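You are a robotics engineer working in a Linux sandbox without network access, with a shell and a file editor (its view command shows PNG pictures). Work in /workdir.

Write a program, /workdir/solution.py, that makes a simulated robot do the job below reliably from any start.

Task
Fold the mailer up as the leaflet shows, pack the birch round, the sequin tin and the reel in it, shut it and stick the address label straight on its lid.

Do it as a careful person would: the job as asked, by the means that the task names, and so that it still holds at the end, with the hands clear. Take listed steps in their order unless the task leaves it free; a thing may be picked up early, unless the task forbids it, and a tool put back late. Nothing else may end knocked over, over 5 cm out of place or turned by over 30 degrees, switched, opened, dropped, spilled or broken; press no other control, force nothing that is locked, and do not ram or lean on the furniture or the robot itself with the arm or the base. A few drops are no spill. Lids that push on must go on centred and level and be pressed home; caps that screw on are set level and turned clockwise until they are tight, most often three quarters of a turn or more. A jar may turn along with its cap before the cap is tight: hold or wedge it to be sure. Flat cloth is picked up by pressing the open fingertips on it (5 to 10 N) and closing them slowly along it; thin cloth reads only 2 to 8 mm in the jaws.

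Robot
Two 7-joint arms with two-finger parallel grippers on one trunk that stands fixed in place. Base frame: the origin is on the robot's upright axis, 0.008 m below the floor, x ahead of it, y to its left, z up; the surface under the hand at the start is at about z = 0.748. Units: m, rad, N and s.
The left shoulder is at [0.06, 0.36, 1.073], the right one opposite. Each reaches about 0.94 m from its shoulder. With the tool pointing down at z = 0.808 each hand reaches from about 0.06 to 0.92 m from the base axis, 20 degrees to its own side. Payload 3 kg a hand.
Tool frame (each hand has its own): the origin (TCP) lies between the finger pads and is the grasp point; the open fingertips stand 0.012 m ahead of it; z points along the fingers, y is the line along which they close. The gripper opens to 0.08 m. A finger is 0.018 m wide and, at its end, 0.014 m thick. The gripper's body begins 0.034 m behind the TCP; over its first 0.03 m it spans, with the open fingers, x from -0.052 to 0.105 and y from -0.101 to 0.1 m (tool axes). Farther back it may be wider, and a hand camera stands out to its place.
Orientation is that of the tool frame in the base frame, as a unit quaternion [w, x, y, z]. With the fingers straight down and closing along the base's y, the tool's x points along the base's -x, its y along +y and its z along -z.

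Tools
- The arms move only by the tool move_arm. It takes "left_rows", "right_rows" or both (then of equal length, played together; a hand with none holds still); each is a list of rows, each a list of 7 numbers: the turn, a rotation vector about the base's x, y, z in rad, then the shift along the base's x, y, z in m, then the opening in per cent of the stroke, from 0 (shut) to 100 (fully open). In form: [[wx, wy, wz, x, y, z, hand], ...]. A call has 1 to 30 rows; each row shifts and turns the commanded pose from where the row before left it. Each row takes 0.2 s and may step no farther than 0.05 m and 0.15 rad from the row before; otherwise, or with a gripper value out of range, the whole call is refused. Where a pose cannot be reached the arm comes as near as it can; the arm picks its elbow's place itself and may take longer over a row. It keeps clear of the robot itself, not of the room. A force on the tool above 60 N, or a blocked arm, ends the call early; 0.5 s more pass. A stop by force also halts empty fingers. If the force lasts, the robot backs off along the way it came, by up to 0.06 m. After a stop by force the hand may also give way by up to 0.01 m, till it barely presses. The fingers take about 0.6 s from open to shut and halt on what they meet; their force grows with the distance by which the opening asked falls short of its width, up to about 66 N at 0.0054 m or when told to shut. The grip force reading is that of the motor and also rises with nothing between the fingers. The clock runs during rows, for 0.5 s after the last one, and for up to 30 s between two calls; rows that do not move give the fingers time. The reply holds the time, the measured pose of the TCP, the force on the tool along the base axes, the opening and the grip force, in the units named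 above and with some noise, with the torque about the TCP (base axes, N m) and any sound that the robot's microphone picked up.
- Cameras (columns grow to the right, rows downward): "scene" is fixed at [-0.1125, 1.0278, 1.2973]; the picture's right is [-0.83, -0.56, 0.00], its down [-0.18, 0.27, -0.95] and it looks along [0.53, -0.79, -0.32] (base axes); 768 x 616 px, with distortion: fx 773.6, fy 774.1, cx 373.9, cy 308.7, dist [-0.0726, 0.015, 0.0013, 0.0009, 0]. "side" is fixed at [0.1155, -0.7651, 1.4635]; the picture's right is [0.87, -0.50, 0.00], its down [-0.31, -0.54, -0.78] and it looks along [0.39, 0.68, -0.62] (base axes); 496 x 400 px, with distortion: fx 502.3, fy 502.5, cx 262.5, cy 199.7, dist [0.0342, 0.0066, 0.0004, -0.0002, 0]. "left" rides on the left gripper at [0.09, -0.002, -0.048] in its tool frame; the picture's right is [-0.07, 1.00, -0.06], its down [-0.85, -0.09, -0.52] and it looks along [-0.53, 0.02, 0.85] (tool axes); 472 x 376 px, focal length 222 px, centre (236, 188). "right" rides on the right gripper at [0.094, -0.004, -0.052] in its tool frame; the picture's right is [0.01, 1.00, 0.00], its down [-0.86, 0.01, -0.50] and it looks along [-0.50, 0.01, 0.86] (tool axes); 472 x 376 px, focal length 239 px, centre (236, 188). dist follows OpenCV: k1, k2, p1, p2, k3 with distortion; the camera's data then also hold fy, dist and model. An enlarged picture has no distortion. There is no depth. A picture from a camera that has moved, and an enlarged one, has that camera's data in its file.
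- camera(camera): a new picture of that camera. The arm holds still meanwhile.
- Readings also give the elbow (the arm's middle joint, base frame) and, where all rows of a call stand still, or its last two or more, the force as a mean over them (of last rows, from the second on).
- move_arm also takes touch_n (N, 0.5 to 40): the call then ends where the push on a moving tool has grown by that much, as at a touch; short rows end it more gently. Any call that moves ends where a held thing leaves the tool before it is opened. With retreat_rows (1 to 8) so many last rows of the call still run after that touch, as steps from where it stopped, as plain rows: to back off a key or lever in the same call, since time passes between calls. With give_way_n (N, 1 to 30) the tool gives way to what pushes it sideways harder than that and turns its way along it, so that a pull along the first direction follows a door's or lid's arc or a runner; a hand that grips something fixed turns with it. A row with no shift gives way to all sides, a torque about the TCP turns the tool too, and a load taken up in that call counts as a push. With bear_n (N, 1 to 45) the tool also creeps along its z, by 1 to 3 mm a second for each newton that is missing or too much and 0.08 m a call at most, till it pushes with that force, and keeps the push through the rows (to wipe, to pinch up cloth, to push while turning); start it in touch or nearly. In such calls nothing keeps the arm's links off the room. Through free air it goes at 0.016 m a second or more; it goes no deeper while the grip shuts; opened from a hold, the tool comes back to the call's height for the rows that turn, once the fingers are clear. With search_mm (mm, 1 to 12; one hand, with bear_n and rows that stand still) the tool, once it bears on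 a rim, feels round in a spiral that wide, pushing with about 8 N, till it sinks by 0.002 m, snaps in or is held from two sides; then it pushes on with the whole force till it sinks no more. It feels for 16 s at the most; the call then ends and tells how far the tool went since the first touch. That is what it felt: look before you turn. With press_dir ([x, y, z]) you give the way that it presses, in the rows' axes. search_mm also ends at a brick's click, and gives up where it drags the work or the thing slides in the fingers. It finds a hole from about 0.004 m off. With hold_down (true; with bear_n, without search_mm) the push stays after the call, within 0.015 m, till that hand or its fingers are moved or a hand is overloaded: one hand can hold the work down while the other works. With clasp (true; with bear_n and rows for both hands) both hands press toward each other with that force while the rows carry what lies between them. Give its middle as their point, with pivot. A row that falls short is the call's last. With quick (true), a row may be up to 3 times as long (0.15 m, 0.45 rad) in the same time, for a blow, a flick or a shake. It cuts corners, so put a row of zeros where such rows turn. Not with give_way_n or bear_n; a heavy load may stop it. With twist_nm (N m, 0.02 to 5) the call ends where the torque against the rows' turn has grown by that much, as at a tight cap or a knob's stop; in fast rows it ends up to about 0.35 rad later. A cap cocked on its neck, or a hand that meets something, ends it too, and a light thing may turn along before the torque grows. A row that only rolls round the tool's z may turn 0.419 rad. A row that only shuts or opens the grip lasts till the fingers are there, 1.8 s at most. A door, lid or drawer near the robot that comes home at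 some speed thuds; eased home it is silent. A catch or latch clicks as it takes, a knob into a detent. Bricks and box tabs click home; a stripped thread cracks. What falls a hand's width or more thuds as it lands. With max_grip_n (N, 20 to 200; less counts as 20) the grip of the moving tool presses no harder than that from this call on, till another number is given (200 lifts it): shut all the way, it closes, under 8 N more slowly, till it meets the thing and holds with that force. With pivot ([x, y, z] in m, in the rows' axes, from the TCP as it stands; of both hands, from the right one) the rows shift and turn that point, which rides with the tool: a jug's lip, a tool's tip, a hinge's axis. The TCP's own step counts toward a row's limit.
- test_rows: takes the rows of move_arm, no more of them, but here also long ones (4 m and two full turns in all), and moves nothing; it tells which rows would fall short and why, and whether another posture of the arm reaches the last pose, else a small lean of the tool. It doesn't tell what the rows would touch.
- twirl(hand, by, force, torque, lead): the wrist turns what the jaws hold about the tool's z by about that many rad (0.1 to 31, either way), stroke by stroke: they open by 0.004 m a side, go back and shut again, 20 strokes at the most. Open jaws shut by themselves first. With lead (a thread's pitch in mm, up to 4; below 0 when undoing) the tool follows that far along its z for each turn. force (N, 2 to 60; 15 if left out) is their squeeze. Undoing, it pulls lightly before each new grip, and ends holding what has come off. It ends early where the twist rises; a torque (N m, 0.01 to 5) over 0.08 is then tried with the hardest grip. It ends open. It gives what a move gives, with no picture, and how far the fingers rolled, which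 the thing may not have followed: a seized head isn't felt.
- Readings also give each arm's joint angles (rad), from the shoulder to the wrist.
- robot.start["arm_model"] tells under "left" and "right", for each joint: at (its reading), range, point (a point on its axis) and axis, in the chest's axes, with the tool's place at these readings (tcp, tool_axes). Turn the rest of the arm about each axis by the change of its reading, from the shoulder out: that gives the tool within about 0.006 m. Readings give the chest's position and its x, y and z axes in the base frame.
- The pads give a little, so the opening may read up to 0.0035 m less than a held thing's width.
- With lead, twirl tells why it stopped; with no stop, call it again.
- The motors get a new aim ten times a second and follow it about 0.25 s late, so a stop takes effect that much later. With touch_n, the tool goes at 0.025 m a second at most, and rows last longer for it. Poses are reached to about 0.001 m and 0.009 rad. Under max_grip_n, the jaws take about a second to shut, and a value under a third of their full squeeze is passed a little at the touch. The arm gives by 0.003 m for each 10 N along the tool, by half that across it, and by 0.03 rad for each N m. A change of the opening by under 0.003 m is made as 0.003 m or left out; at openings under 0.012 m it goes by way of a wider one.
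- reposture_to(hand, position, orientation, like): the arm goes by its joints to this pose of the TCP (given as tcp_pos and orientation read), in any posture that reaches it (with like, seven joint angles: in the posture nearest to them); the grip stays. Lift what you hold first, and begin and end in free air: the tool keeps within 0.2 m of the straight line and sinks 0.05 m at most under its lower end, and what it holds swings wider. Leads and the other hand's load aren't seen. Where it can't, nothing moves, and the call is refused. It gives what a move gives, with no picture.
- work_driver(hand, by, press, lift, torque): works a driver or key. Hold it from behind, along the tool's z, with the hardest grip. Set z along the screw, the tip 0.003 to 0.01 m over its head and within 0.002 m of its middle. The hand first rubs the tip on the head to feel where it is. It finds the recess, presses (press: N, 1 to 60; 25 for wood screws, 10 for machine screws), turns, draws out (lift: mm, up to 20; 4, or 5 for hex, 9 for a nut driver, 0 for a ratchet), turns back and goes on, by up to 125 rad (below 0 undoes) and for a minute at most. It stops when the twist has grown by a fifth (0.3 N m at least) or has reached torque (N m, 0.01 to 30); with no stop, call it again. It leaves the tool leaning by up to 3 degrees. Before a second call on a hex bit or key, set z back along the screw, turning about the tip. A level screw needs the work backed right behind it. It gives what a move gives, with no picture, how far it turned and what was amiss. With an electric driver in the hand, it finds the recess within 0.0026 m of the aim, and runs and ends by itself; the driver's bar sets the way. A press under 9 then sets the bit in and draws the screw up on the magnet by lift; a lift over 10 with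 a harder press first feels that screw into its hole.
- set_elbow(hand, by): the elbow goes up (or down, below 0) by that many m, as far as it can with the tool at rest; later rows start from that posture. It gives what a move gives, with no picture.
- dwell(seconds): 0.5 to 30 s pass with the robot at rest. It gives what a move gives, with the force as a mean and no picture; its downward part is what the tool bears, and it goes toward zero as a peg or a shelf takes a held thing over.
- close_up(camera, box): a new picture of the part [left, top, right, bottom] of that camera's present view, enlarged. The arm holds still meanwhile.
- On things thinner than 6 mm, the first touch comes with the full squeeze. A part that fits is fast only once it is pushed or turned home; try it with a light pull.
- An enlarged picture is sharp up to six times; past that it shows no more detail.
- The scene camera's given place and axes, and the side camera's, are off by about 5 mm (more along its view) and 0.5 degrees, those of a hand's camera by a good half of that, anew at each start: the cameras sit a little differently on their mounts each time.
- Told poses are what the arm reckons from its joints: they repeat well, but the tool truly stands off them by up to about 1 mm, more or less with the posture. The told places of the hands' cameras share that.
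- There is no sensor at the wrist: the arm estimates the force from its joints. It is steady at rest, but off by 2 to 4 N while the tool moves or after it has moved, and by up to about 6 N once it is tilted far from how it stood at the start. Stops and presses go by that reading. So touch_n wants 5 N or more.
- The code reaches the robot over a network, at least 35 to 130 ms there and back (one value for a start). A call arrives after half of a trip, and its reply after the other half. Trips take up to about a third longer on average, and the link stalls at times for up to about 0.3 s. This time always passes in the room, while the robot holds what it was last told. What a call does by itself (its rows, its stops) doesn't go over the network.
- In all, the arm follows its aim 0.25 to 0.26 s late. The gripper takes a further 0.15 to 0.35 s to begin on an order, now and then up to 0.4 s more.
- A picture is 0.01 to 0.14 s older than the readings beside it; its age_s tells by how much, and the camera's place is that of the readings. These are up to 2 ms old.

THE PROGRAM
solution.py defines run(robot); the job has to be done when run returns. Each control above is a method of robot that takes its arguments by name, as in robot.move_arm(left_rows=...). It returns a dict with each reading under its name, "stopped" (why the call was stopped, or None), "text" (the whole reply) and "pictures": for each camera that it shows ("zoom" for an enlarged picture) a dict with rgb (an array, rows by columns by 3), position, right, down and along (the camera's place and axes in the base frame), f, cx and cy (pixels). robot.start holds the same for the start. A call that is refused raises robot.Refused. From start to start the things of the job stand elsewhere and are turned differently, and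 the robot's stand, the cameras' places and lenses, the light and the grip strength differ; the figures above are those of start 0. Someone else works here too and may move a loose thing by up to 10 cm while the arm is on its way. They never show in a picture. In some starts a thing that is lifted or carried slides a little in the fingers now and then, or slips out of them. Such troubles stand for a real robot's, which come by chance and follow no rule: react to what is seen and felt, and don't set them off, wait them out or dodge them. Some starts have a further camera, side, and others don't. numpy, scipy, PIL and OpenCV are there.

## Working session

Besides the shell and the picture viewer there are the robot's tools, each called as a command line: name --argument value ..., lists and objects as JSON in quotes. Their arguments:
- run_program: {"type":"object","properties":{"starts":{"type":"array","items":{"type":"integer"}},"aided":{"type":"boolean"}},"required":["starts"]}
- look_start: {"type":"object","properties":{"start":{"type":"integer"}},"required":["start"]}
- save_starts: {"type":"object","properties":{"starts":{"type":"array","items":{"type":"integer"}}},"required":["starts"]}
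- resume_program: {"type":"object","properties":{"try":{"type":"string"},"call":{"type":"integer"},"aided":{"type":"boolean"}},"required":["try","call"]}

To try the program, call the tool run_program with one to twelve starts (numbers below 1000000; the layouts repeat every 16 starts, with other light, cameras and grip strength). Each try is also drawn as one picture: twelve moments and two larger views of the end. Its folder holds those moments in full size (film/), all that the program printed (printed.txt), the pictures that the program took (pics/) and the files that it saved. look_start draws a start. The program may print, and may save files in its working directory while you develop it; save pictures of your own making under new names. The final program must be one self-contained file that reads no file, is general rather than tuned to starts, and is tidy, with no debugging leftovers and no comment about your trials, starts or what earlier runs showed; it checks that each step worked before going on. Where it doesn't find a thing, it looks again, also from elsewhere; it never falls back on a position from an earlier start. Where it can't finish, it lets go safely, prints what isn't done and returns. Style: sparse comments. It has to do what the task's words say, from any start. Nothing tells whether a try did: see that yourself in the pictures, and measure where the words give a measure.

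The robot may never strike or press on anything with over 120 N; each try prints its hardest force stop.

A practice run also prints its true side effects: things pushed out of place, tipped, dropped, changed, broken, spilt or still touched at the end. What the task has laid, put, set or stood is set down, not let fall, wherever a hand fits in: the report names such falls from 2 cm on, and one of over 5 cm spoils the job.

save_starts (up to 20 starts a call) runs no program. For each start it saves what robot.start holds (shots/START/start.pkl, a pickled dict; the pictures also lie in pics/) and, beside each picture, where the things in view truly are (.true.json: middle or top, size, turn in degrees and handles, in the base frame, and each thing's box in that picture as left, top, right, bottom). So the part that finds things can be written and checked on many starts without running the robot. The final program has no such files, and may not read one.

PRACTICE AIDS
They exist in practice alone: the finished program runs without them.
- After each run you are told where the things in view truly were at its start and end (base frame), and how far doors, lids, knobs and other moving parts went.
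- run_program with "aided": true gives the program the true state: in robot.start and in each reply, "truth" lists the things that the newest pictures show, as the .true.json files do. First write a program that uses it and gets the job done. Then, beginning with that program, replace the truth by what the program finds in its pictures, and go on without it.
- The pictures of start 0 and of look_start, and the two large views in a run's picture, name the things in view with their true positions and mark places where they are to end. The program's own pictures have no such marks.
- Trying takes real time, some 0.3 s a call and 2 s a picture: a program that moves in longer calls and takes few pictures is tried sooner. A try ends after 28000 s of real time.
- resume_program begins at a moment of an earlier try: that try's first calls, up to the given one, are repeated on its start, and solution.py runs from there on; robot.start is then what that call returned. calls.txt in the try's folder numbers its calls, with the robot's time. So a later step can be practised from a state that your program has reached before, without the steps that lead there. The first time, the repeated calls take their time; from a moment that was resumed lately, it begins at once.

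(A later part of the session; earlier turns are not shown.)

```bash
cd /workdir; cat src/50_plan.py src/60_folds.py
```

```text
def hand_shape(pose):
    jaw = 13 + pose.gap / 2
    fingers = [(x, k * (jaw + flare), TIP - z) for x in (-9, 9) for k in SIDES for flare, z in ((0, 0), (8, 25))]
    body = [(x, y, -34) for x in (-26, 26) for y in np.linspace(-101, 101, 5)]
    camera = [(x, y, -28) for x in (80, 118) for y in (-25, 25)]
    return np.array(fingers + body + camera) @ pose.R.T + pose.p


def excess(value, easy, limit):
    """0 while a value is on the easy side, 1 at its limit, and rising fast past it."""
    return np.maximum((value - easy) / (limit - easy), 0) ** 2


def crowding(spots, points, blocks):
    placed = spread(spots, points)
    return sum(excess(block.distance(placed).min(1), 25, 10) for block in blocks)


Needs = namedtuple("Needs", "poses rests room also", defaults=((), (), None))


class Room:
    """Finds places for the mailer where the hands have room and reach, and ways to slide it there."""

    def __init__(self, mailer, hands, blocks):
        self.mailer, self.hands, self.blocks, self.shunned = mailer, hands, blocks, []
        standing = [mailer.out(0.9 * PANELS["floor", 0].outline)] + [b.corners() for b in blocks.values()]
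        self.table = ConvexHull(np.vstack(standing)[:, :2]).equations

    def arm_strain(self, spots, poses):
        reach, roll, near = np.zeros((3, len(spots)))
        wrists = {k: [] for k in SIDES}
        for k, pose in poses:
            hand = self.hands[k]
            tcp, wrist = (spread(spots, [pose.p, pose.p - 207 * pose.R[:, 2]]) + Z * self.mailer.z).swapaxes(0, 1)
            arm, axis = wrist - hand.shoulder, unit(tcp - wrist)
            cramped = (400, 330) if pose.R[2, 2] > -cos(30) else (375, 320)
            reach = np.maximum(reach, excess(norm(arm, axis=1), *cramped))
            arm -= 88 * unit(arm - axis * (arm * axis).sum(1, keepdims=True))
            reach = np.maximum(reach, excess(norm(arm, axis=1), 660, 695))
            roll = np.maximum(roll, excess(abs(hand.roll(tcp, attitude(pose.R)[1] + spots[:, 2])), 134, 154))
            wrists[k].append(wrist[:, :2])
        for k in SIDES:
            shoulder = self.hands[k].shoulder[:2]
            for own, other in product(wrists[k], wrists[-k]):
                arm, to = own - shoulder, other - shoulder
                along = np.clip((arm * to).sum(1) / (arm * arm).sum(1), 0, 1)
                near = np.maximum(near, excess(norm(to - along[:, None] * arm, axis=1), 135, 115))
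        return reach + roll + near

    def strain(self, spots, needs):
        """How badly each spot suits a step: 0 is easy, about 1 is at some limit."""
        spots = np.atleast_2d(spots)
        rests = spread(spots, [(x, y, 0) for x, y in ((-50, 15), (50, 15), (0, 110), *needs.rests)])
        outside = (rests[..., :2] @ self.table[:, :2].T + self.table[:, 2]).max((1, 2))
        total = excess(outside, -10, 10) + self.arm_strain(spots, needs.poses)
        points = np.vstack([self.mailer.shape(), *needs.room] + [hand_shape(pose) for _, pose in needs.poses])
        worth = np.flatnonzero(total < total.min() + 20)
        for some in np.array_split(worth, len(worth) // 1000 + 1):
            total[some] += crowding(spots[some], points, self.blocks.values())
        return total + self.strain(spots, needs.also) if needs.also else total

    def best_spot(self, needs, following=()):
        """A spot for a step, if possible one that also serves the following steps, and its strain."""
        now = self.mailer.spot
        spots = np.vstack([now, grid(np.arange(300, 700, 10), np.arange(-400, 401, 10), np.arange(-130, -49, 5))])
        own = self.strain(spots, needs) + (wrap(spots[:, 2] + 90) / 50) ** 2
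        own += sum(np.exp(-(((spots - spot) / (70, 70, 20)) ** 2).sum(1)) for spot in self.shunned)
        if own[0] < max(0.35, own.min() + 0.2):
            return now, own[0]
        good = own < own.min() + 0.18
        spots, own = spots[good], own[good]
        cost = own + norm(spots[:, :2] - now[:2], axis=1) / 1500 + norm(spots[:, :2] - [470, 0], axis=1) / 1500
        later = np.zeros(len(spots))
        for step in following:
            later = np.maximum(later, self.strain(spots, step))
            cost += 0.5 * np.minimum(later, 0.5)
        return spots[cost.argmin()], own[cost.argmin()]

    def way(self, goal, needs):
        """Spots that lead the mailer to the goal, and the worst strain on the way."""
        start, cell = self.mailer.spot, np.array([10, 10, 3])
        change = np.r_[goal[:2] - start[:2], wrap(goal[2] - start[2])]
        end = np.round(change / cell).astype(int)
        low, high = np.minimum(end, 0) - [9, 9, 4], np.maximum(end, 0) + [9, 9, 4]
        cells = grid(*map(np.arange, low, high + 1))
        strain = self.strain(start + cells * cell, needs).reshape(high - low + 1)
        steps = grid(*[(-1, 0, 1)] * 3)
        length = 0.05 * norm(steps, axis=1)
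        togo = np.full(strain.shape, 1e9)
        togo[tuple(end - low)] = 0
        for _ in range(sum(strain.shape)):
            togo = np.minimum(togo, ndimage.grey_erosion(togo, structure=-length.reshape(3, 3, 3)) + strain)
        path = [-low]
        while togo[tuple(path[-1])] > 0:
            around = np.clip(path[-1] + steps, 0, high - low)
            left = togo[tuple(around.T)]
            path.append(around[np.where(left < togo[tuple(path[-1])], left + length, np.inf).argmin()])
        spots = np.vstack([start + (np.array(path) + low) * cell, start + change, start + change])
        return ndimage.uniform_filter1d(spots, 3, axis=0, mode="nearest"), strain[tuple(np.array(path).T)].max()


Hold = namedtuple("Hold", "side kind place")


def pinch(k, lean=8):
    """Holding the mailer by its standing front wall."""
    return Hold(k, "pinch", (k * 61, -61.5, 38, k * 90, 0, k * lean, 50))


def press(k, x, y, yaw, lean=0):
    """Holding the blank down with the open fingertips."""
    return Hold(k, "press", (x, y, 9, yaw, 0, lean, 80))


def needs_of(hold, poses, rests=(), room=()):
    held = tool(*hold.place)
    if hold.kind == "press":
        rests = [*rests] + [(held.p + k * 47 * held.R[:, 1])[:2] for k in SIDES]
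    return Needs([(hold.side, held)] + [(-hold.side, pose) for pose in poses], rests, room)


def overbend(hand, behind, start, top):
    """Pushes a panel as far toward `top` as the arm can, lets the crease set and follows the panel back.

    Returns the angle that it reached, and that at which the finger is clear of the panel again.
    """
    angles = np.linspace(start, top, int((top - start) / 11) + 2)
    with suppress(FellShort):
        hand.go(*map(behind, angles), step=12)
    top = min(angles, key=lambda a: norm(behind(a).p - hand.here().p))
    clear = 0.62 * top - 24
    hand.robot.dwell(seconds=8)
    hand.go(*map(behind, np.linspace(top, clear, 11)[1:]), step=15)
    return top, clear


class Crease:
    """Lifts a flat panel by its edge and bends it so far over that it springs back to `rest`."""

    def __init__(self, key, hold, hinge, width, yaws, top, rest, lean=0):
        self.key, self.hold, self.hinge, self.width = key, hold, np.array([*hinge, 0.0]), width
        self.yaws, self.top, self.rest, self.lean = yaws, top, rest, lean
        self.outward = PANELS[key].outward
        self.start = self.edge(width + 6, 0)
        self.needs = needs_of(hold, [self.start, self.behind(90), self.behind(top)])

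    def edge(self, out, z, yaw=None, lean=0):
        """The pose with the back edge of a fingertip so far out from the hinge and so high."""
        R = turn(Z, self.yaws[0] if yaw is None else yaw) @ DOWN
        corner = -13 * R.T @ self.outward + [0, 0, TIP]
        R = turn(np.cross(Z, self.outward), lean) @ R
        return Pose(self.hinge + self.felt + out * self.outward + z * Z - R @ corner, R, 0)

    def behind(self, a, yaw=None):
        r = self.width - 12
        return self.edge(r * cos(a) + 1.5 * sin(a), 1.5 + r * sin(a) - 1.5 * cos(a),
                         self.yaws[1] if yaw is None else yaw, self.lean * np.clip((a - 90) / 40, 0, 1))

    def lift(self, hand):
        """Presses on the cut edge and takes it up by friction, so that a finger fits under it."""
        w, self.felt = self.width, np.zeros(3)
        hand.go(self.edge(w + 6, 30), self.edge(w + 6, 7))
        touched = hand.go(self.edge(w + 6, -7), step=1.5, touch_n=8)
        if touched and hand.tip[2] > 2.2:
            raise Trouble("the finger came down on the card")
        self.felt = Z * (max(hand.tip[2], -1.5) if touched else 0.3)
        hand.go(self.edge(w + 6, 0.4), self.edge(w - 7, 0.4), step=3, wait=1)
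        short = (hand.frame.into(hand.measured().p) - self.edge(w, 0).p) @ self.outward + 0.7
        if abs(short) > 5:
            raise Trouble("the card's edge was not felt where it was seen")
        self.felt = self.felt + short * self.outward
        angles = [a for a in (2, 4, 6, 9, 12, 16, 20, 25, 30, 36, 42, 48, 55) if a < 45 or self.key[0] == "inner"]
        arc = [self.edge((w - 7 + a / 25) * cos(a) + 1.2 * sin(a), 0.3 + (w - 7 + a / 15) * sin(a)) for a in angles]
        hand.go(*arc, step=12, wait=16)
        hand.go(*arc[-2:6:-1], self.edge(w + 5, w * sin(25)), step=12)

    def fold(self, hand, angle):
        if angle < 18:
            self.lift(hand)
        w = self.width
        under = [self.edge(w * cos(a) - 3 + a / 20, max(2, w * sin(a) - 12))
                 for a in (12, 16, 20, 25, 30, 37, 45, 55, 65, 75, 83)]
        hand.go(self.edge(w + 5, 3), *under, *[self.behind(90, yaw) for yaw in np.linspace(*self.yaws, 3)], step=12)
        top, clear = overbend(hand, self.behind, 90, self.top)
        hand.go(self.edge((w - 12) * cos(clear) + 8, 140, self.yaws[1]))
        return top


class FrontEar:
    """Swings an ear of the standing front wall inward."""

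    def __init__(self, k):
        self.k, self.key, self.hold, self.top, self.rest = k, ("front ear", k), pinch(-k), 147, 86
        self.start = self.behind(-55)
        self.needs = needs_of(self.hold, [self.start, self.behind(0), self.behind(self.top)])

    def behind(self, a, z=42):
        clear = 1.5 + 13 * abs(sin(a)) + 9 * abs(cos(a))
        return tool(self.k * (95 + 42 * cos(a) + clear * sin(a)), -61.5 + 42 * sin(a) - clear * cos(a), z)

    def fold(self, hand, angle):
        hand.go(self.start)
        top, clear = overbend(hand, self.behind, -45, self.top)
        hand.go(self.behind(clear, 140))
        return top


def front_creases():
    """The ways to make the first fold, which has to be done wherever the blank lies."""
    places = ((85, 33, 180), (120, 45, 162), (85, 100, 90), (60, 150, 90))
    return [Crease(("front", 0), press(-k, -k * u, v, -k * yaw), (k * x, -61.5), 69.5, (k * 90,) * 2, 160, 90)
            for (u, v, yaw), x, k in product(places, (70, 82), SIDES)]


def other_creases(first):
    """The remaining creases, beginning on side `first`."""
    holds = {first: press(-first, -first * 72, 105, -first * 90, -first * 12),
             -first: press(first, first * 45, 135, first * 90)}
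    steps = [Crease(("flap", 0), holds[first], (first * 50, 250.5), 62, (first * 90,) * 2, 146, 84)]
    for k, hold in holds.items():
        steps += [Crease(("wing", k), hold, (k * 87, 202), 60, (0, k * 90), 157, 93, 20),
                  Crease(("back ear", k), hold, (k * 95, 88), 57, (0, k * 90), 146, 86, 20),
                  Crease(("inner", k), pinch(-k), (k * 174, 0), 66, (0, 0), 92, 44),
                  FrontEar(k)]
    return steps


def wing_grip(k, wall, lid, gap=0):
    """The grip on a lid wing with the back wall and the lid at these angles to the table."""
    u, v = 39.5, 23.5
    return tool(k * 87, 61.5 + 69 * cos(wall) + u * cos(lid) - v * sin(lid),
                1.5 + 69 * sin(wall) + u * sin(lid) + v * cos(lid), rx=lid - 25 - min(4, wall / 10), gap=gap)


class SideWall:
    """Rolls a side wall over the two ears and presses its tabs into the floor."""

    def __init__(self, k):
        self.k = k
        self.start = self.finger(238, 24)
        self.poses = [self.start, self.finger(190, 72, 32, lean=24), self.finger(70, 85)]
        self.rests = [(k * 95, -40), (k * 95, 40)]

    def finger(self, out, z, gap=0, back=13, lean=0):
        """The pose with the back (or, with back=0, the pad) of the inner finger at this place."""
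        return tool(self.k * out, -12, z, ry=self.k * lean, gap=gap, jaw=self.k * (gap / 2 + back))

    @staticmethod
    def face(outer, inner, along):
        """A point on the inner wall's outer face, with both walls at these angles to the table."""
        return np.array([98.5 + 69 * cos(outer) + 6.5 * cos(outer + 10) + along * cos(inner) + 1.5 * sin(inner),
                         1.5 + 69 * sin(outer) + 6.5 * sin(outer + 10) + along * sin(inner) - 1.5 * cos(inner)])

    def sweep(self, hand):
        """Creases the outer wall, so that it stands clear of the table."""
        poses = [self.finger(*(self.face(a, b, 66) + [1, -16] if b <= 90 else self.face(a, b, 50)))
                 for a, b in ((0, 35), (0, 45), (5, 60), (12, 75), (22, 90), (35, 110), (45, 121), (55, 132),
                              (65, 145), (75, 160))]
        hand.go(self.start)
        hand.go(*poses, step=10)
        hand.robot.dwell(seconds=3)
        hand.go(*poses[:4:-1], self.finger(190, 95), step=12)

    def roll(self, hand, bent):
        """One finger curls the inner wall in while the other backs the outer wall. Tells whether that went freely."""
        if bent < 62:
            push = [(190, 72)] + [self.face(a, b, 26) for a, b in ((32, 85), (42, 100), (55, 118), (68, 133),
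                                                                  (80, 146), (91, 158))]
        else:
            push = [(185, 36), (135, 38), (101, 55), (101, 80), (88, 81)]
        hand.go(self.finger(195, 110, 32, lean=24), wait=3)
        hand.go(*[self.finger(*p, 32, lean=24) for p in push], step=8)
        claw = ((81, 76, 32, 22), (78, 71, 26, 18), (75, 63, 26, 12), (74, 54, 27, 6), (74, 45, 27, 0),
                (75, 38, 27, 0), (80, 35, 22, 0), (85, 34, 16, 0))
        return not hand.squeeze(*[self.finger(out, z, gap, 0, lean) for out, z, gap, lean in claw], step=4, touch_n=30)

    def lock(self, hand):
        """Squeezes the double wall and presses it down with the palm. Tells whether its tabs clicked."""
        def astride(out, z, gap):
            return tool(self.k * out, -12, z, gap=gap)

        clicks = 0
        for _ in range(4):
            hand.squeeze(astride(95, 34, 0), wait=6, max_grip_n=200)
            if hand.width < 7:
                break
            hand.go(astride(97, 33, 14), *[astride(out, 33, 18) for out in (100, 103, 105)], wait=3)
            for z in range(16, -6, -2):
                if clicks < 2 and norm(hand.force) < 50:
                    hand.go(astride(108, z, 18), step=1.5, wait=2)
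                    clicks += hand.reply["text"].count("click")
            hand.go(astride(100, 34, 18), step=8)
            if clicks >= 2:
                hand.go(astride(95, 32, 16), astride(95, 2, 16), step=1.5, touch_n=36)
                break
        return clicks > 0


class Lid:
    """Draws the lid down with one finger while the other tucks the flap in behind the front wall."""

    def __init__(self, k):
        self.k = k
        self.hold = Hold(-k, "rest", (-k * 101, 0, 76, -k * 90, 0, -k * 43, 60))
        self.start = self.finger((60, 250), 80, 0)
        self.needs = needs_of(self.hold, [self.finger((195, 135), 80, -20), self.claw(51, 113), self.claw(66, 108)],
                              [(x, y) for x in (-95, 95) for y in (-50, 50)])

    def finger(self, at, gap, lean):
        """The pose with the pad of the far finger at y, z."""
        return tool(self.k * 10, *at, self.k * 90, rx=lean, gap=gap, jaw=-self.k * gap / 2)

    @staticmethod
    def face(a, along, off=1.5):
        return np.array([61.5 - along * sin(a) + off * cos(a), 70.5 + along * cos(a) + off * sin(a)])

    def claw(self, a, flap):
        far, b = self.face(a, 78), a + flap
        near = self.face(a, 120, 0) + [-36 * sin(b) + 1.5 * cos(b), 36 * cos(b) + 1.5 * sin(b)]
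        return self.finger(far, norm(far - near), bearing(far - near))

    def shut(self, hand, angle):
        draw = {-60: self.finger((172, 135), 80, -20)}
        draw.update({a: self.finger(self.face(a, 120) - [5, 15], 80, -20) for a in (-45, -35, -25)})
        draw.update({a: self.finger(self.face(a, along), 80, lean)
                     for a, along, lean in ((-10, 100, -20), (5, 95, -15), (20, 88, -10), (35, 80, -4))})
        first, *rest = [pose for a, pose in draw.items() if a >= min(angle - 20, 35)]
        hand.go(first._replace(p=first.p + [0, 23, 90]), first)
        hand.go(first, *rest, step=10)
        for angles in (((42, 80), (45, 90), (47, 100), (49, 108), (51, 113)),
                       ((55, 113), (59, 112), (63, 110), (66, 108))):
            if norm(hand.force) > 15:
                raise Trouble("the lid jams")
            hand.go(*[self.claw(max(a, angle), flap) for a, flap in angles], step=4.5, wait=3)
        hand.go(*[self.finger(self.face(68, 78), gap, lean) for gap, lean in ((60, 20), (70, 12), (80, 5))],
                *[self.finger(self.face(a, 78), 80, 0) for a in (72, 78, 84)], step=4, wait=1)
        self.wedge(hand)

    @staticmethod
    def wedge(hand):
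        """Presses the lid home and draws it forward, so that the front wall grips its flap."""
        hand.go(hand.here(z=60 - hand.tip[2]), step=2, touch_n=10)
        hand.go(hand.here(y=-5, z=-3), step=1, wait=3)
```

```bash
cd /workdir; cat src/70_job.py src/90_run.py
```

```text
class GiveUp(Exception):
    """A step failed too often."""


GOODS = {"birch round": (1, 0, -1), "sequin tin": (-0.3, -0.7, 1), "reel": (-0.5, 1, -0.5)}
SLOTS = np.array([(-42, -21, 13), (45, -24, -13), (3, 14, 0)])


class Job:
    def __init__(self, robot):
        self.hands = {k: Hand(robot, k) for k in SIDES}
        self.mailer = Mailer(500, 0, -90, 742)
        self.room = None
        self.hold = None
        self.view = None

    def attempt(self, what, action, *arguments, tries=3, keep_hold=False):
        for again in range(tries):
            try:
                if again and not keep_hold:
                    self.recover()
                return action(*arguments)
            except Trouble as trouble:
                print(f"{what}: {trouble}")
                if self.room and isinstance(trouble, FellShort):
                    self.room.shunned.append(self.mailer.spot)
        raise GiveUp(what)

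    def recover(self):
        self.let_go()
        if self.room:
            self.find_mailer()

    def let_go(self):
        """Opens both hands a little, lifts them straight off and parks them."""
        hands = sorted(self.hands.values(), key=lambda hand: bool(self.hold) and hand.side == self.hold.side)
        self.hold = None
        for hand in 2 * hands:
            hand.reply, hand.frame = hand.robot.dwell(seconds=0.5), self.mailer
            if hand.tip[2] < 200:
                with suppress(Trouble):
                    hand.loosen(min(80, hand.width + 15))
                    hand.rise(240)
        self.mailer.let_spring()
        for hand in hands:
            self.park(hand)

    @property
    def table(self):
        return Frame(z=self.mailer.z)

    @property
    def headroom(self):
        return max(125, self.mailer.shape()[:, 2].max() + 35)

    def park(self, hand):
        pose = tool(400, self.mailer.spot[1] - hand.side * 340, 240, -90, gap=hand.aim.gap)
        if norm(self.table.place(pose).p - hand.aim.p) > 60:
            hand.travel(self.table, pose, self.headroom)
            if abs(hand.reading("joint angles")[2]) > 0.5:
                hand.reposture(pose)

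    def look(self, hand):
        picture = hand.robot.camera(camera=hand.name)["pictures"][hand.name]
        return View(picture, hand, hand.measured(), self.hands[-hand.side].measured())

    def look_at(self, hand, point, heading, height):
        """A view of a point on the table, looking down and along `heading`."""
        at = np.array(point[:2]) + (90 - 0.35 * (height + 60)) * np.array([cos(heading), sin(heading)])
        arm = at - hand.shoulder[:2]
        at = hand.shoulder[:2] + unit(arm) * np.clip(norm(arm), 300, 730)
        hand.travel(self.table, tool(max(at[0], 330), at[1], height, heading - 90, gap=80), self.headroom)
        return self.look(hand)

    def nearest_hand(self, point):
        return min(self.hands.values(), key=lambda hand: norm(hand.shoulder[:2] - point[:2]))

    def survey(self):
        self.attempt("finding the things", self.look_around, iter((0, 120, -120)))

    def look_around(self, shifts):
        """Finds the blank, calibrates the hands' cameras on it and maps what stands round it."""
        mailer, shift = self.mailer, next(shifts)
        views = [self.look_at(hand, (440, hand.aim.p[1] + shift), 0, 330) for hand in self.hands.values()]
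        search_mailer(mailer, views, 400, 180)
        for k, hand in self.hands.items():
            self.park(self.hands[-k])
            views += [self.look_at(hand, mailer.out([0, 70, 0]), k * heading + shift / 10, height)
                      for heading, height in ((-50, 270), (20, 240), (100, 240))]
            hand.mount = np.zeros(6)
        fit_mailer(mailer, views, list(self.hands.values()))
        if min(fit_mailer(mailer, part) for part in (views[:3], views[3:6], views[6:])) < 0.55:
            raise Trouble("the blank is not seen in one place")
        middle = np.array([600, mailer.spot[1], mailer.z])
        board, label, foot = (find_plate(views, plate, middle, 700) for plate in (BOARD, LABEL, LEAFLET_FOOT))
        if not foot:
            raise Trouble("the leaflet is not seen")
        label = self.inspect(LABEL, label.o if label else middle - 400 * Y)
        board = self.inspect(BOARD, board.o if board else middle + 400 * Y, views)
        self.room = Room(mailer, self.hands, {
            "board": Block(board.spot, np.maximum(board.size, (108, 262, 26))),
            "feeder": Block((*label.out([0, 15, 0])[:2], label.spot[2]), (120, 144, 77)),
            "leaflet": Block((*foot.out([0, 75, 0])[:2], foot.spot[2]), (425, 200, 265))})

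    def inspect(self, plate, where, earlier=()):
        """Finds the board or the label from close by, and looks further round if it is not there."""
        hand = self.nearest_hand(where)
        self.park(self.hands[-hand.side])
        for height, dx in ((220, 0), (330, -80), (330, 100)):
            views = [self.look_at(hand, where + dx * X, hand.side * heading, height - lower)
                     for heading, lower in ((60, 0), (0, 40))]
            found = find_plate([*earlier, *views], plate, np.array([*where[:2], self.mailer.z]), height + 80)
            if found:
                return found
        raise Trouble("the board or the label is not seen")

    def locate(self, views):
        """Updates the mailer's place and the angles of its panels."""
        mailer = self.mailer
        fits = [(0.48, mailer.spot, dict(mailer.angles))]
        may_tip = not self.hold and mailer.angles["back", 0] > 0 > mailer.angles["lid", 0]
        for guess, reach in product([{}] + may_tip * [mailer.tipped()], (0, 140)):
            mailer.spot = fits[0][1]
            mailer.angles.update({**fits[0][2], **guess})
            if reach:
                search_mailer(mailer, views, reach, 40)
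                search_mailer(mailer, views, reach, 40)
                fit_mailer(mailer, views)
            scan_angles(mailer, views)
            fits.append((fit_mailer(mailer, views), mailer.spot, dict(mailer.angles)))
            if fits[-1][0] > 0.65:
                break
        share, mailer.spot, angles = max(fits, key=lambda fit: fit[0])
        mailer.angles.update(angles)
        if share == fits[0][0]:
            raise Trouble("the mailer does not look as expected")
        mailer.unsure = []

    def sight(self, hand):
        self.view = self.look(hand)
        self.locate([self.view])

    def find_mailer(self):
        views = []
        for k, hand in self.hands.items():
            self.park(self.hands[-k])
            views.append(self.look_at(hand, self.mailer.out([k * 60, 0, 0]), k * 45, 260))
        self.locate(views)

    def approach(self, hand, pose, height=125, over=None):
        """Brings a hand over a pose on the mailer, and follows the mailer if it has moved."""
        for _ in range(3):
            hand.travel(self.mailer, raised(pose, height), over or self.headroom)
            before = self.mailer.out(pose.p)
            self.sight(hand)
            if norm(self.mailer.out(pose.p) - before) < 12:
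                return hand.go(raised(pose, height))
        raise Trouble("the mailer does not stay in place")

    def release(self):
        if self.hold:
            hand, kind, self.hold = self.hands[self.hold.side], self.hold.kind, None
            if kind == "pinch":
                hand.loosen(30)
            hand.rise(max(125, hand.tip[2] + 90))

    def take(self, hold):
        """Takes this hold on the mailer, unless it is held so already."""
        if hold == self.hold:
            return
        hand, pose = self.hands[hold.side], tool(*hold.place)
        self.release()
        self.park(self.hands[-hold.side])
        self.approach(hand, pose, 125 + self.mailer.angles["floor", 0])
        self.hold = hold
        if hold.kind == "pinch":
            self.pinch_front(hand, pose)
        else:
            hand.go(pose)
            hand.bear(25 if hold.kind == "press" else 20)

    def pinch_front(self, hand, pose):
        """Grips the front wall, guiding it upright first if it leans or the mailer has tipped back."""
        angles, poses = self.mailer.angles, []
        for tilt, wall in np.linspace((angles["floor", 0], angles["front", 0]), (0, 90), 6):
            depth = np.interp(abs(tilt + wall - 90), (0, 25, 55), (42 if angles["floor", 0] else 31, 35, 12))
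            poses.append(pose._replace(p=pose.p + [0, 123 * (1 - cos(tilt)) - 69 * cos(tilt + wall),
                                                   123 * sin(tilt) + 69 * sin(tilt + wall) - 38 - depth]))
        hand.go(raised(poses[0], 125 + angles["floor", 0]), *poses, step=15)
        if not 1.2 < hand.close() < 5:
            raise Trouble("the front wall is not between the fingers")
        angles["floor", 0] = 0

    def arrange(self, needs, hold=None, following=()):
        """Slides the mailer by its front wall to where a step can be done, and takes the hold for it."""
        for _ in range(3):
            goal, strain = self.room.best_spot(needs, following)
            if norm(goal - self.mailer.spot) > 1:
                self.slide(goal, hold)
            if hold:
                self.take(hold)
            else:
                self.release()
            if self.room.strain(self.mailer.spot, needs)[0] < min(strain + 1, 4):
                return
        raise Trouble("there is no room for the hands")

    def slide(self, goal, wanted):
        options = []
        for k in SIDES:
            hold = pinch(k, 12 if self.mailer.locked else 8)
            way, strain = self.room.way(goal, needs_of(hold, []))
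            options.append((strain - 0.3 * (hold in (wanted, self.hold)), k, hold, way))
        _, k, hold, way = min(options)
        before = self.mailer.spot.copy()
        self.take(hold)
        self.park(self.hands[-k])
        if norm(self.mailer.spot - before) > 5:
            way, _ = self.room.way(goal, needs_of(hold, []))
        hand = self.hands[k]
        grip, lifted = hand.here(), hand.here(z=2)
        if (way[-1][1] - before[1]) * k > 60:
            self.hands[-k].go(self.hands[-k].here(y=way[-1][1] - before[1]), step=45)
        hand.frame = self.table
        try:
            hand.go(*[Frame(*spot).place(lifted) for spot in (self.mailer.spot, *way)],
                    Frame(*way[-1]).place(grip), step=9, wait=1)
        finally:
            p, R, _ = hand.measured()
            yaw = attitude(R)[1] - attitude(grip.R)[1]
            self.mailer.spot = np.array([*(p - turn(Z, yaw) @ grip.p)[:2], wrap(yaw + 90) - 90])
            hand.frame = self.mailer
        if hand.width < 1.2:
            raise Trouble("the front wall slipped out of the fingers")

    def bend(self, step):
        hand, mailer = self.hands[-step.hold.side], self.mailer
        self.approach(hand, step.start)
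        angle = mailer.angles[step.key]
        # The front wall's ears spring outward as it is bent over.
        mailer.expect({step.key: step.rest, **{key: -30 for key in PANELS if PANELS[key].parent == step.key}})
        mailer.angles[step.key] -= 0.62 * (step.top - step.fold(hand, angle))
        self.sight(hand)

    def crease(self, step, following=()):
        for done in range(4):
            short = step.rest - self.mailer.angles[step.key]
            if short < 4:
                return
            if done == 3:
                raise Trouble("it does not stay up")
            if done and short < 30:
                step.top = min(170, step.top + short / 0.62)
            self.arrange(step.needs, step.hold, following)
            self.bend(step)

    def first_crease(self):
        """The blank can only be slid by its front wall, so that is raised where it lies, as far as there is room."""
        steps, angles = front_creases(), self.mailer.angles
        if angles["front", 0] < 48:
            step = min(steps, key=lambda step: self.room.strain(self.mailer.spot, step.needs)[0])
            self.take(step.hold)
            self.level(self.hands[step.hold.side].tip[2] - CARD)
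            self.bend(step)
        if angles["front", 0] < 48:
            raise Trouble("it does not stay up")
        self.crease(min(steps[:2], key=lambda step: self.room.best_spot(step.needs)[1]))

    def level(self, error):
        """Corrects the table's height by touch; the cameras were calibrated against the old one."""
        if abs(error) > 12:
            raise Trouble("the holding hand is not on the blank")
        self.mailer.z += error
        for hand in self.hands.values():
            hand.mount[2] -= error

    def first_side(self, wall):
        """One hand raises the back wall by a lid wing and holds it while the other locks a side."""
        k, angles = wall.k, self.mailer.angles
        hand, holder = self.hands[k], self.hands[-k]
        self.arrange(self.first_side_needs(wall), pinch(k))
        now = (angles["back", 0], angles["back", 0] + angles["lid", 0])
        grip = wing_grip(-k, *now, gap=30)
        clear = grip._replace(p=grip.p - 70 * grip.R[:, 2])
        self.approach(holder, clear, max(125, clear.p[2]))
        holder.go(clear, grip._replace(p=grip.p + 5 * Z))
        holder.go(grip._replace(gap=13), step=3, wait=3)
        if not 1.2 < holder.close() < 5:
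            raise Trouble("the wing is not between the fingers")
        stages = [now] + [s for s in ((12, 15), (32, 30), (60, 35), (80, 30)) if s[0] > now[0]] + [(95, 10)]
        angles["back", 0], angles["lid", 0] = 90, -53
        holder.go(*[wing_grip(-k, *s) for a, b in zip(stages, stages[1:]) for s in np.linspace(a, b, 6)[1:]], step=10)
        holder.robot.dwell(seconds=6)
        holder.go(*[wing_grip(-k, 95, lid) for lid in range(14, 43, 4)], step=10, wait=1)
        holder.bear(20, np.array([0, -sin(10), -cos(10)]))
        self.release()
        self.hold = Hold(-k, "pinch", None)
        self.lock(wall)
        self.release()
        self.mailer.expect({("lid", 0): -47})
        self.park(holder)

    @staticmethod
    def first_side_needs(wall):
        grips = [(-wall.k, wing_grip(-wall.k, *stage)) for stage in ((0, 0), (91, 42))]
        return Needs(grips + [(wall.k, pose) for pose in wall.poses], wall.rests + [(-wall.k * 87, 60)])

    def second_side(self, wall):
        hold = pinch(-wall.k, 12)
        self.arrange(needs_of(hold, wall.poses, wall.rests), hold)
        self.lock(wall)

    def lock(self, wall):
        hand, mailer = self.hands[wall.k], self.mailer
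        outer, strip, inner, *ears = [(name, wall.k) for name in ("outer", "strip", "inner", "front ear", "back ear")]
        for _ in range(3):
            self.approach(hand, wall.start)
            flat, bent = mailer.angles[outer] < 20, mailer.angles[strip] + mailer.angles[inner]
            mailer.angles[strip] = 25
            mailer.expect({outer: 42, inner: 55})
            if flat:
                wall.sweep(hand)
            done = wall.roll(hand, bent) and wall.lock(hand)
            hand.loosen(max(20, hand.width))
            hand.rise(125)
            if done:
                angles, locked, unsure = dict(mailer.angles), mailer.locked, mailer.unsure
                mailer.lock(outer, strip, inner, *ears, ("front", 0), ("back", 0))
                with suppress(Trouble):
                    return self.sight(hand)
                mailer.angles.update(angles)
                mailer.locked, mailer.unsure = locked, unsure
        raise Trouble("the side wall does not lock")

    def fold(self):
        self.attempt("folding the front wall", self.first_crease)
        steps = min(map(other_creases, SIDES), key=lambda steps: self.room.best_spot(steps[0].needs)[1])
        for i, step in enumerate(steps):
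            self.attempt(f"creasing the {step.key[0]}", self.crease, step, [s.needs for s in steps[i + 1:i + 4]])
        wall = min(map(SideWall, SIDES), key=lambda wall: self.room.best_spot(self.first_side_needs(wall))[1])
        self.attempt("locking the first side wall", self.first_side, wall)
        self.attempt("locking the second side wall", self.second_side, SideWall(-wall.k))

    @property
    def sticker(self):
        return Sticker(self.nearest_hand(self.room.blocks["feeder"].o).side)

    def pack(self):
        for count, name in enumerate(GOODS, 1):
            self.attempt(f"packing the {name}", self.pack_one, GOODS[name], count, tries=6)

    def pack_one(self, colour, count):
        hand = self.nearest_hand(self.room.blocks["board"].o)
        needs = Needs([(hand.side, tool(x, y, 8, ry=lean, gap=70)) for x, y, lean in SLOTS],
                      PANELS["floor", 0].outline[:, :2], [(hand.side * 200, y, 0) for y in (-60, 50, 160)])
        if count == 1:
            self.arrange(needs._replace(also=self.choose_lid().needs))
        self.park(self.hands[-hand.side])
        free = self.free_slots(hand)
        if len(SLOTS) - len(free) < count:
            self.carry(hand, self.pick(hand, colour), *SLOTS[free[0]])
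            if len(SLOTS) - len(self.free_slots(hand)) < count:
                raise Trouble("it is not seen in the box")

    def clearance(self, hand):
        """How high a hand has to pass on its way to the box: low if the open lid is not in the way."""
        x, y, _ = self.mailer.into(hand.aim.p)
        return 95 if hand.side * x > 205 or y < 25 else self.headroom

    def free_slots(self, hand):
        """Looks into the box, and slides what lies astray there to a slot, out of the lid's way."""
        for _ in range(4):
            self.approach(hand, tool(0, 14, 0, gap=80), 135, abs(self.mailer.into(hand.aim.p)[0]) < 60 and 110)
            discs = [self.mailer.into(disc.top) for disc in find_discs([self.view], self.mailer.out(19 * Z), 130)]
            discs = np.reshape([(x, y) for x, y, _ in discs if abs(x) < 80 and abs(y) < 50][:len(SLOTS)], (-1, 2))
            astray = norm(discs[:, None] - SLOTS[:, :2], axis=2)
            pairs = list(zip(*linear_sum_assignment(astray ** 2)))
            worst = max(pairs, key=lambda pair: astray[pair], default=None)
            if not pairs or astray[worst] < 10:
                break
            hand.go(tool(*discs[worst[0]], 90), tool(*discs[worst[0]], 42))
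            hand.go(tool(*discs[worst[0]], 14), step=2, touch_n=6)
            hand.go(tool(*SLOTS[worst[1], :2], hand.tip[2]), step=3, bear_n=6, wait=1)
            hand.rise(110)
        return sorted(set(range(len(SLOTS))) - {slot for _, slot in pairs})

    def find_goods(self, hand):
        """The goods outside the box: on their board or, failing that, round it and round the box."""
        mailer, board = self.mailer, self.room.blocks["board"].o + self.mailer.z * Z
        for middle, height in ((board, 170), ((board + mailer.o) / 2, 260), (board, 320), (mailer.o - 100 * X, 280),
                               (mailer.o + hand.side * 100 * Y, 320)):
            views = [self.look_at(hand, middle, hand.side * heading, height) for heading in (60, -10)]
            discs = []
            for disc in [disc for top in (25, 16) for disc in find_discs(views, middle + top * Z, height + 60)]:
                outside = (abs(mailer.into(disc.top)[:2]) > (110, 75)).any()
                if outside and all(norm(disc.top - other.top) > 25 for other in discs):
                    discs.append(disc)
            if discs:
                return discs
        raise Trouble("it is not seen")

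    def pick(self, hand, colour):
        """Takes the round thing that has most of this colour, and returns the pose of the grasp."""
        mailer = self.mailer
        disc, *others = sorted(self.find_goods(hand), key=lambda disc: -disc.tone @ colour)
        x, y, top = self.table.into(disc.top)
        blocks = [Block((*other.top[:2], bearing(other.top - disc.top)), (2 * other.radius, other.radius, 26))
                  for other in others]
        blocks += [Block(mailer.spot, (200, 126, 72)), self.room.blocks["leaflet"], self.room.blocks["feeder"],
                   Block((*mailer.out(105 * Y)[:2], mailer.spot[2]), (178, 106, 200))]
        grasp = tool(0, 0, top - 9.5, gap=min(80, 2 * disc.radius + 24))
        spots = grid([x], [y], mailer.spot[2] + np.arange(-180, 180, 5))
        cost = self.room.arm_strain(spots, [(hand.side, grasp)]) + crowding(spots, hand_shape(grasp), blocks)
        yaw = spots[(cost + abs(spots[:, 2] - mailer.spot[2]) / 300).argmin(), 2]
        hand.travel(self.table, tool(x, y, top + 30, yaw, gap=80), min(hand.tip[2], self.headroom))
        near = find_discs([self.look(hand)], disc.top, 48)
        if not near or norm(near[0].top - disc.top) > 8:
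            raise Trouble("it is no longer where it was")
        grasp = Frame(*(near[0].top + disc.top)[:2] / 2, yaw).place(grasp)
        hand.go(raised(grasp, top + 8))
        if hand.go(grasp, step=5, touch_n=10) and hand.tip[2] > top - 5:
            raise Trouble("a finger came down on it")
        if not 32 < hand.close(25) < 66:
            raise Trouble("it is not between the fingers")
        return grasp

    def carry(self, hand, grasp, x, y, lean):
        width, over = hand.width, self.clearance(hand)
        try:
            hand.go(hand.here(z=30), step=10)
            hand.frame = self.mailer
            beside = np.clip(hand.here().p[0], -215, 215)
            hand.rise(over)
            hand.go(*hand.route(tool(beside, -30, over)), tool(x, -30, over, ry=lean), step=25)
            self.sight(hand)
            hand.go(tool(x, y, 90, ry=lean), tool(x, y, 45, ry=lean), step=12)
            hand.go(tool(x, y, 6, ry=lean), step=3, touch_n=6)
        except Trouble:
            if hand.width > 30 and hand.close(25) > 30:
                hand.travel(self.table, grasp._replace(p=grasp.p + 15 * Z, gap=0), self.headroom)
                hand.go(grasp._replace(gap=0), step=3, touch_n=8)
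            raise
        hand.open(width + 9)
        hand.go(tool(x, y, 90, gap=width + 9), tool(x, y, 110, gap=width + 9))

    def choose_lid(self):
        lids = [Lid(k) for k in SIDES]
        for lid in lids:
            lid.needs = lid.needs._replace(also=self.sticker.needs)
        return min(lids, key=lambda lid: self.room.strain(self.mailer.spot, lid.needs)[0] / 100
                   + self.room.best_spot(lid.needs)[1])

    def shut(self):
        self.attempt("shutting the lid", self.shut_lid)

    def shut_lid(self):
        lid, angles = self.choose_lid(), self.mailer.angles
        hand = self.hands[lid.k]
        if angles["lid", 0] < 68:
            self.arrange(lid.needs, lid.hold)
            self.approach(hand, lid.start, 250)
            angle = angles["lid", 0]
            self.mailer.expect({("lid", 0): 88})
            lid.shut(hand, angle)
            hand.rise(150)
            self.release()
        self.seat_lid(hand)

    def seat_lid(self, hand):
        """Looks whether the lid stays shut, and wedges it again if it stands ajar."""
        self.park(self.hands[-hand.side])
        for _ in range(4):
            hand.travel(self.mailer, tool(hand.side * 70, 60, 200, hand.side * 90, gap=80), 150)
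            self.mailer.expect({("lid", 0): 88})
            self.sight(hand)
            angle = self.mailer.angles["lid", 0] = lid_angle(self.mailer, self.view)
            if angle > 86:
                return
            if angle < 68:
                break
            self.wedge_lid(hand)
        raise Trouble("the lid does not stay shut")

    def wedge_lid(self, hand):
        hand.travel(self.mailer, tool(-45, -20, 100, hand.side * 90), 150)
        hand.close()
        Lid.wedge(hand)

    def label(self):
        sticker = self.attempt("taking the label", self.take_label)
        self.lay_label(sticker)
        self.attempt("pressing the label down", self.press_label, sticker)

    def take_label(self):
        feeder = self.room.blocks["feeder"]
        hand, label = self.nearest_hand(feeder.o), self.inspect(LABEL, feeder.o)
        frame = Frame(*label.spot, self.mailer.z)
        hand.travel(frame, tool(0, -15, 135, hand.side * 90, gap=80), 150)
        label = find_plate([self.look(hand)], LABEL._replace(slack=(4, 4, 0.5)), frame.o, 110)
        if not label or norm(label.spot - frame.spot) > 8:
            raise Trouble("it is no longer where it was")
        frame.spot = (frame.spot + label.spot) / 2
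        for sticker in (Sticker(hand.side, lean) for lean in (35, 25, 15)):
            if hand.reaches(*sticker.reach, *sticker.peel):
                sticker.take(hand)
                left = find_plate([self.look(hand)], LABEL, frame.o, 110)
                if left and norm(left.spot - frame.spot) < 5:
                    raise Trouble("it is still on the feeder")
                return sticker
        raise Trouble("it is out of reach")

    def aim_label(self, sticker):
        """Holds the label over the lid while the other hand looks how it hangs."""
        hand, watcher = self.hands[sticker.k], self.hands[-sticker.k]
        self.park(watcher)
        hand.travel(self.mailer, tool(*sticker.place[:2], 215, sticker.k * 90), 215)
        hand.go(sticker.hover, step=10, wait=4)
        views, before = [], Frame(*self.mailer.spot, self.mailer.z)
        for pose in sticker.watch:
            watcher.travel(before, pose, 215)
            views.append(self.look(watcher))
        self.locate(views)
        if norm(self.mailer.spot - before.spot) > 15:
            raise Trouble("the mailer has moved")
        return sticker.measure(before, views)

    def lay_label(self, sticker):
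        hand = self.hands[sticker.k]
        hand.go(tool(0, 30, 215, sticker.k * 90))
        edge, skew = self.attempt("aiming the label", self.aim_label, sticker, tries=4, keep_hold=True)
        try:
            sticker.lay(hand, edge, skew)
            sticker.leave(hand, self.hands[-sticker.k])
        except Trouble as trouble:
            print(f"laying the label: {trouble}")
            self.recover()

    def press_label(self, sticker):
        hand = self.hands[sticker.k]
        self.park(self.hands[-sticker.k])
        self.approach(hand, tool(*sticker.place, gap=80), 150)
        for dy in (42, 0, -30, -46):
            dab = tool(*sticker.place + dy * Y, gap=28)
            hand.go(raised(dab, 115), raised(dab, 80))
            hand.go(raised(dab, 62), step=1.5, touch_n=8)
            hand.robot.dwell(seconds=1)
            hand.go(raised(dab, 115))
        self.wedge_lid(hand)
        self.seat_lid(hand)
        side = self.view
        self.approach(hand, tool(*sticker.place, gap=80), 190)
        label = find_plate([side, self.view], LABEL._replace(size=(76, 114, 72), slack=(4, 4, 1)), self.mailer.o, 140)
        if not label or abs(wrap(label.spot[2] - self.mailer.spot[2], 180)) > 5:
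            raise Trouble("it is not seen lying straight on the lid")


def run(robot):
    job = Job(robot)
    stages = [("find the things", job.survey), ("fold the mailer", job.fold), ("pack the goods", job.pack),
              ("shut the lid", job.shut), ("stick the label on", job.label)]
    try:
        while stages:
            stages[0][1]()
            del stages[0]
    except (GiveUp, Trouble, robot.Refused) as reason:
        print(f"Gave up at {reason}. Not done: {', '.join(name for name, _ in stages)}.")
    try:
        job.let_go()
    except (Trouble, robot.Refused) as reason:
        print(f"The hands could not be parked: {reason}")
```

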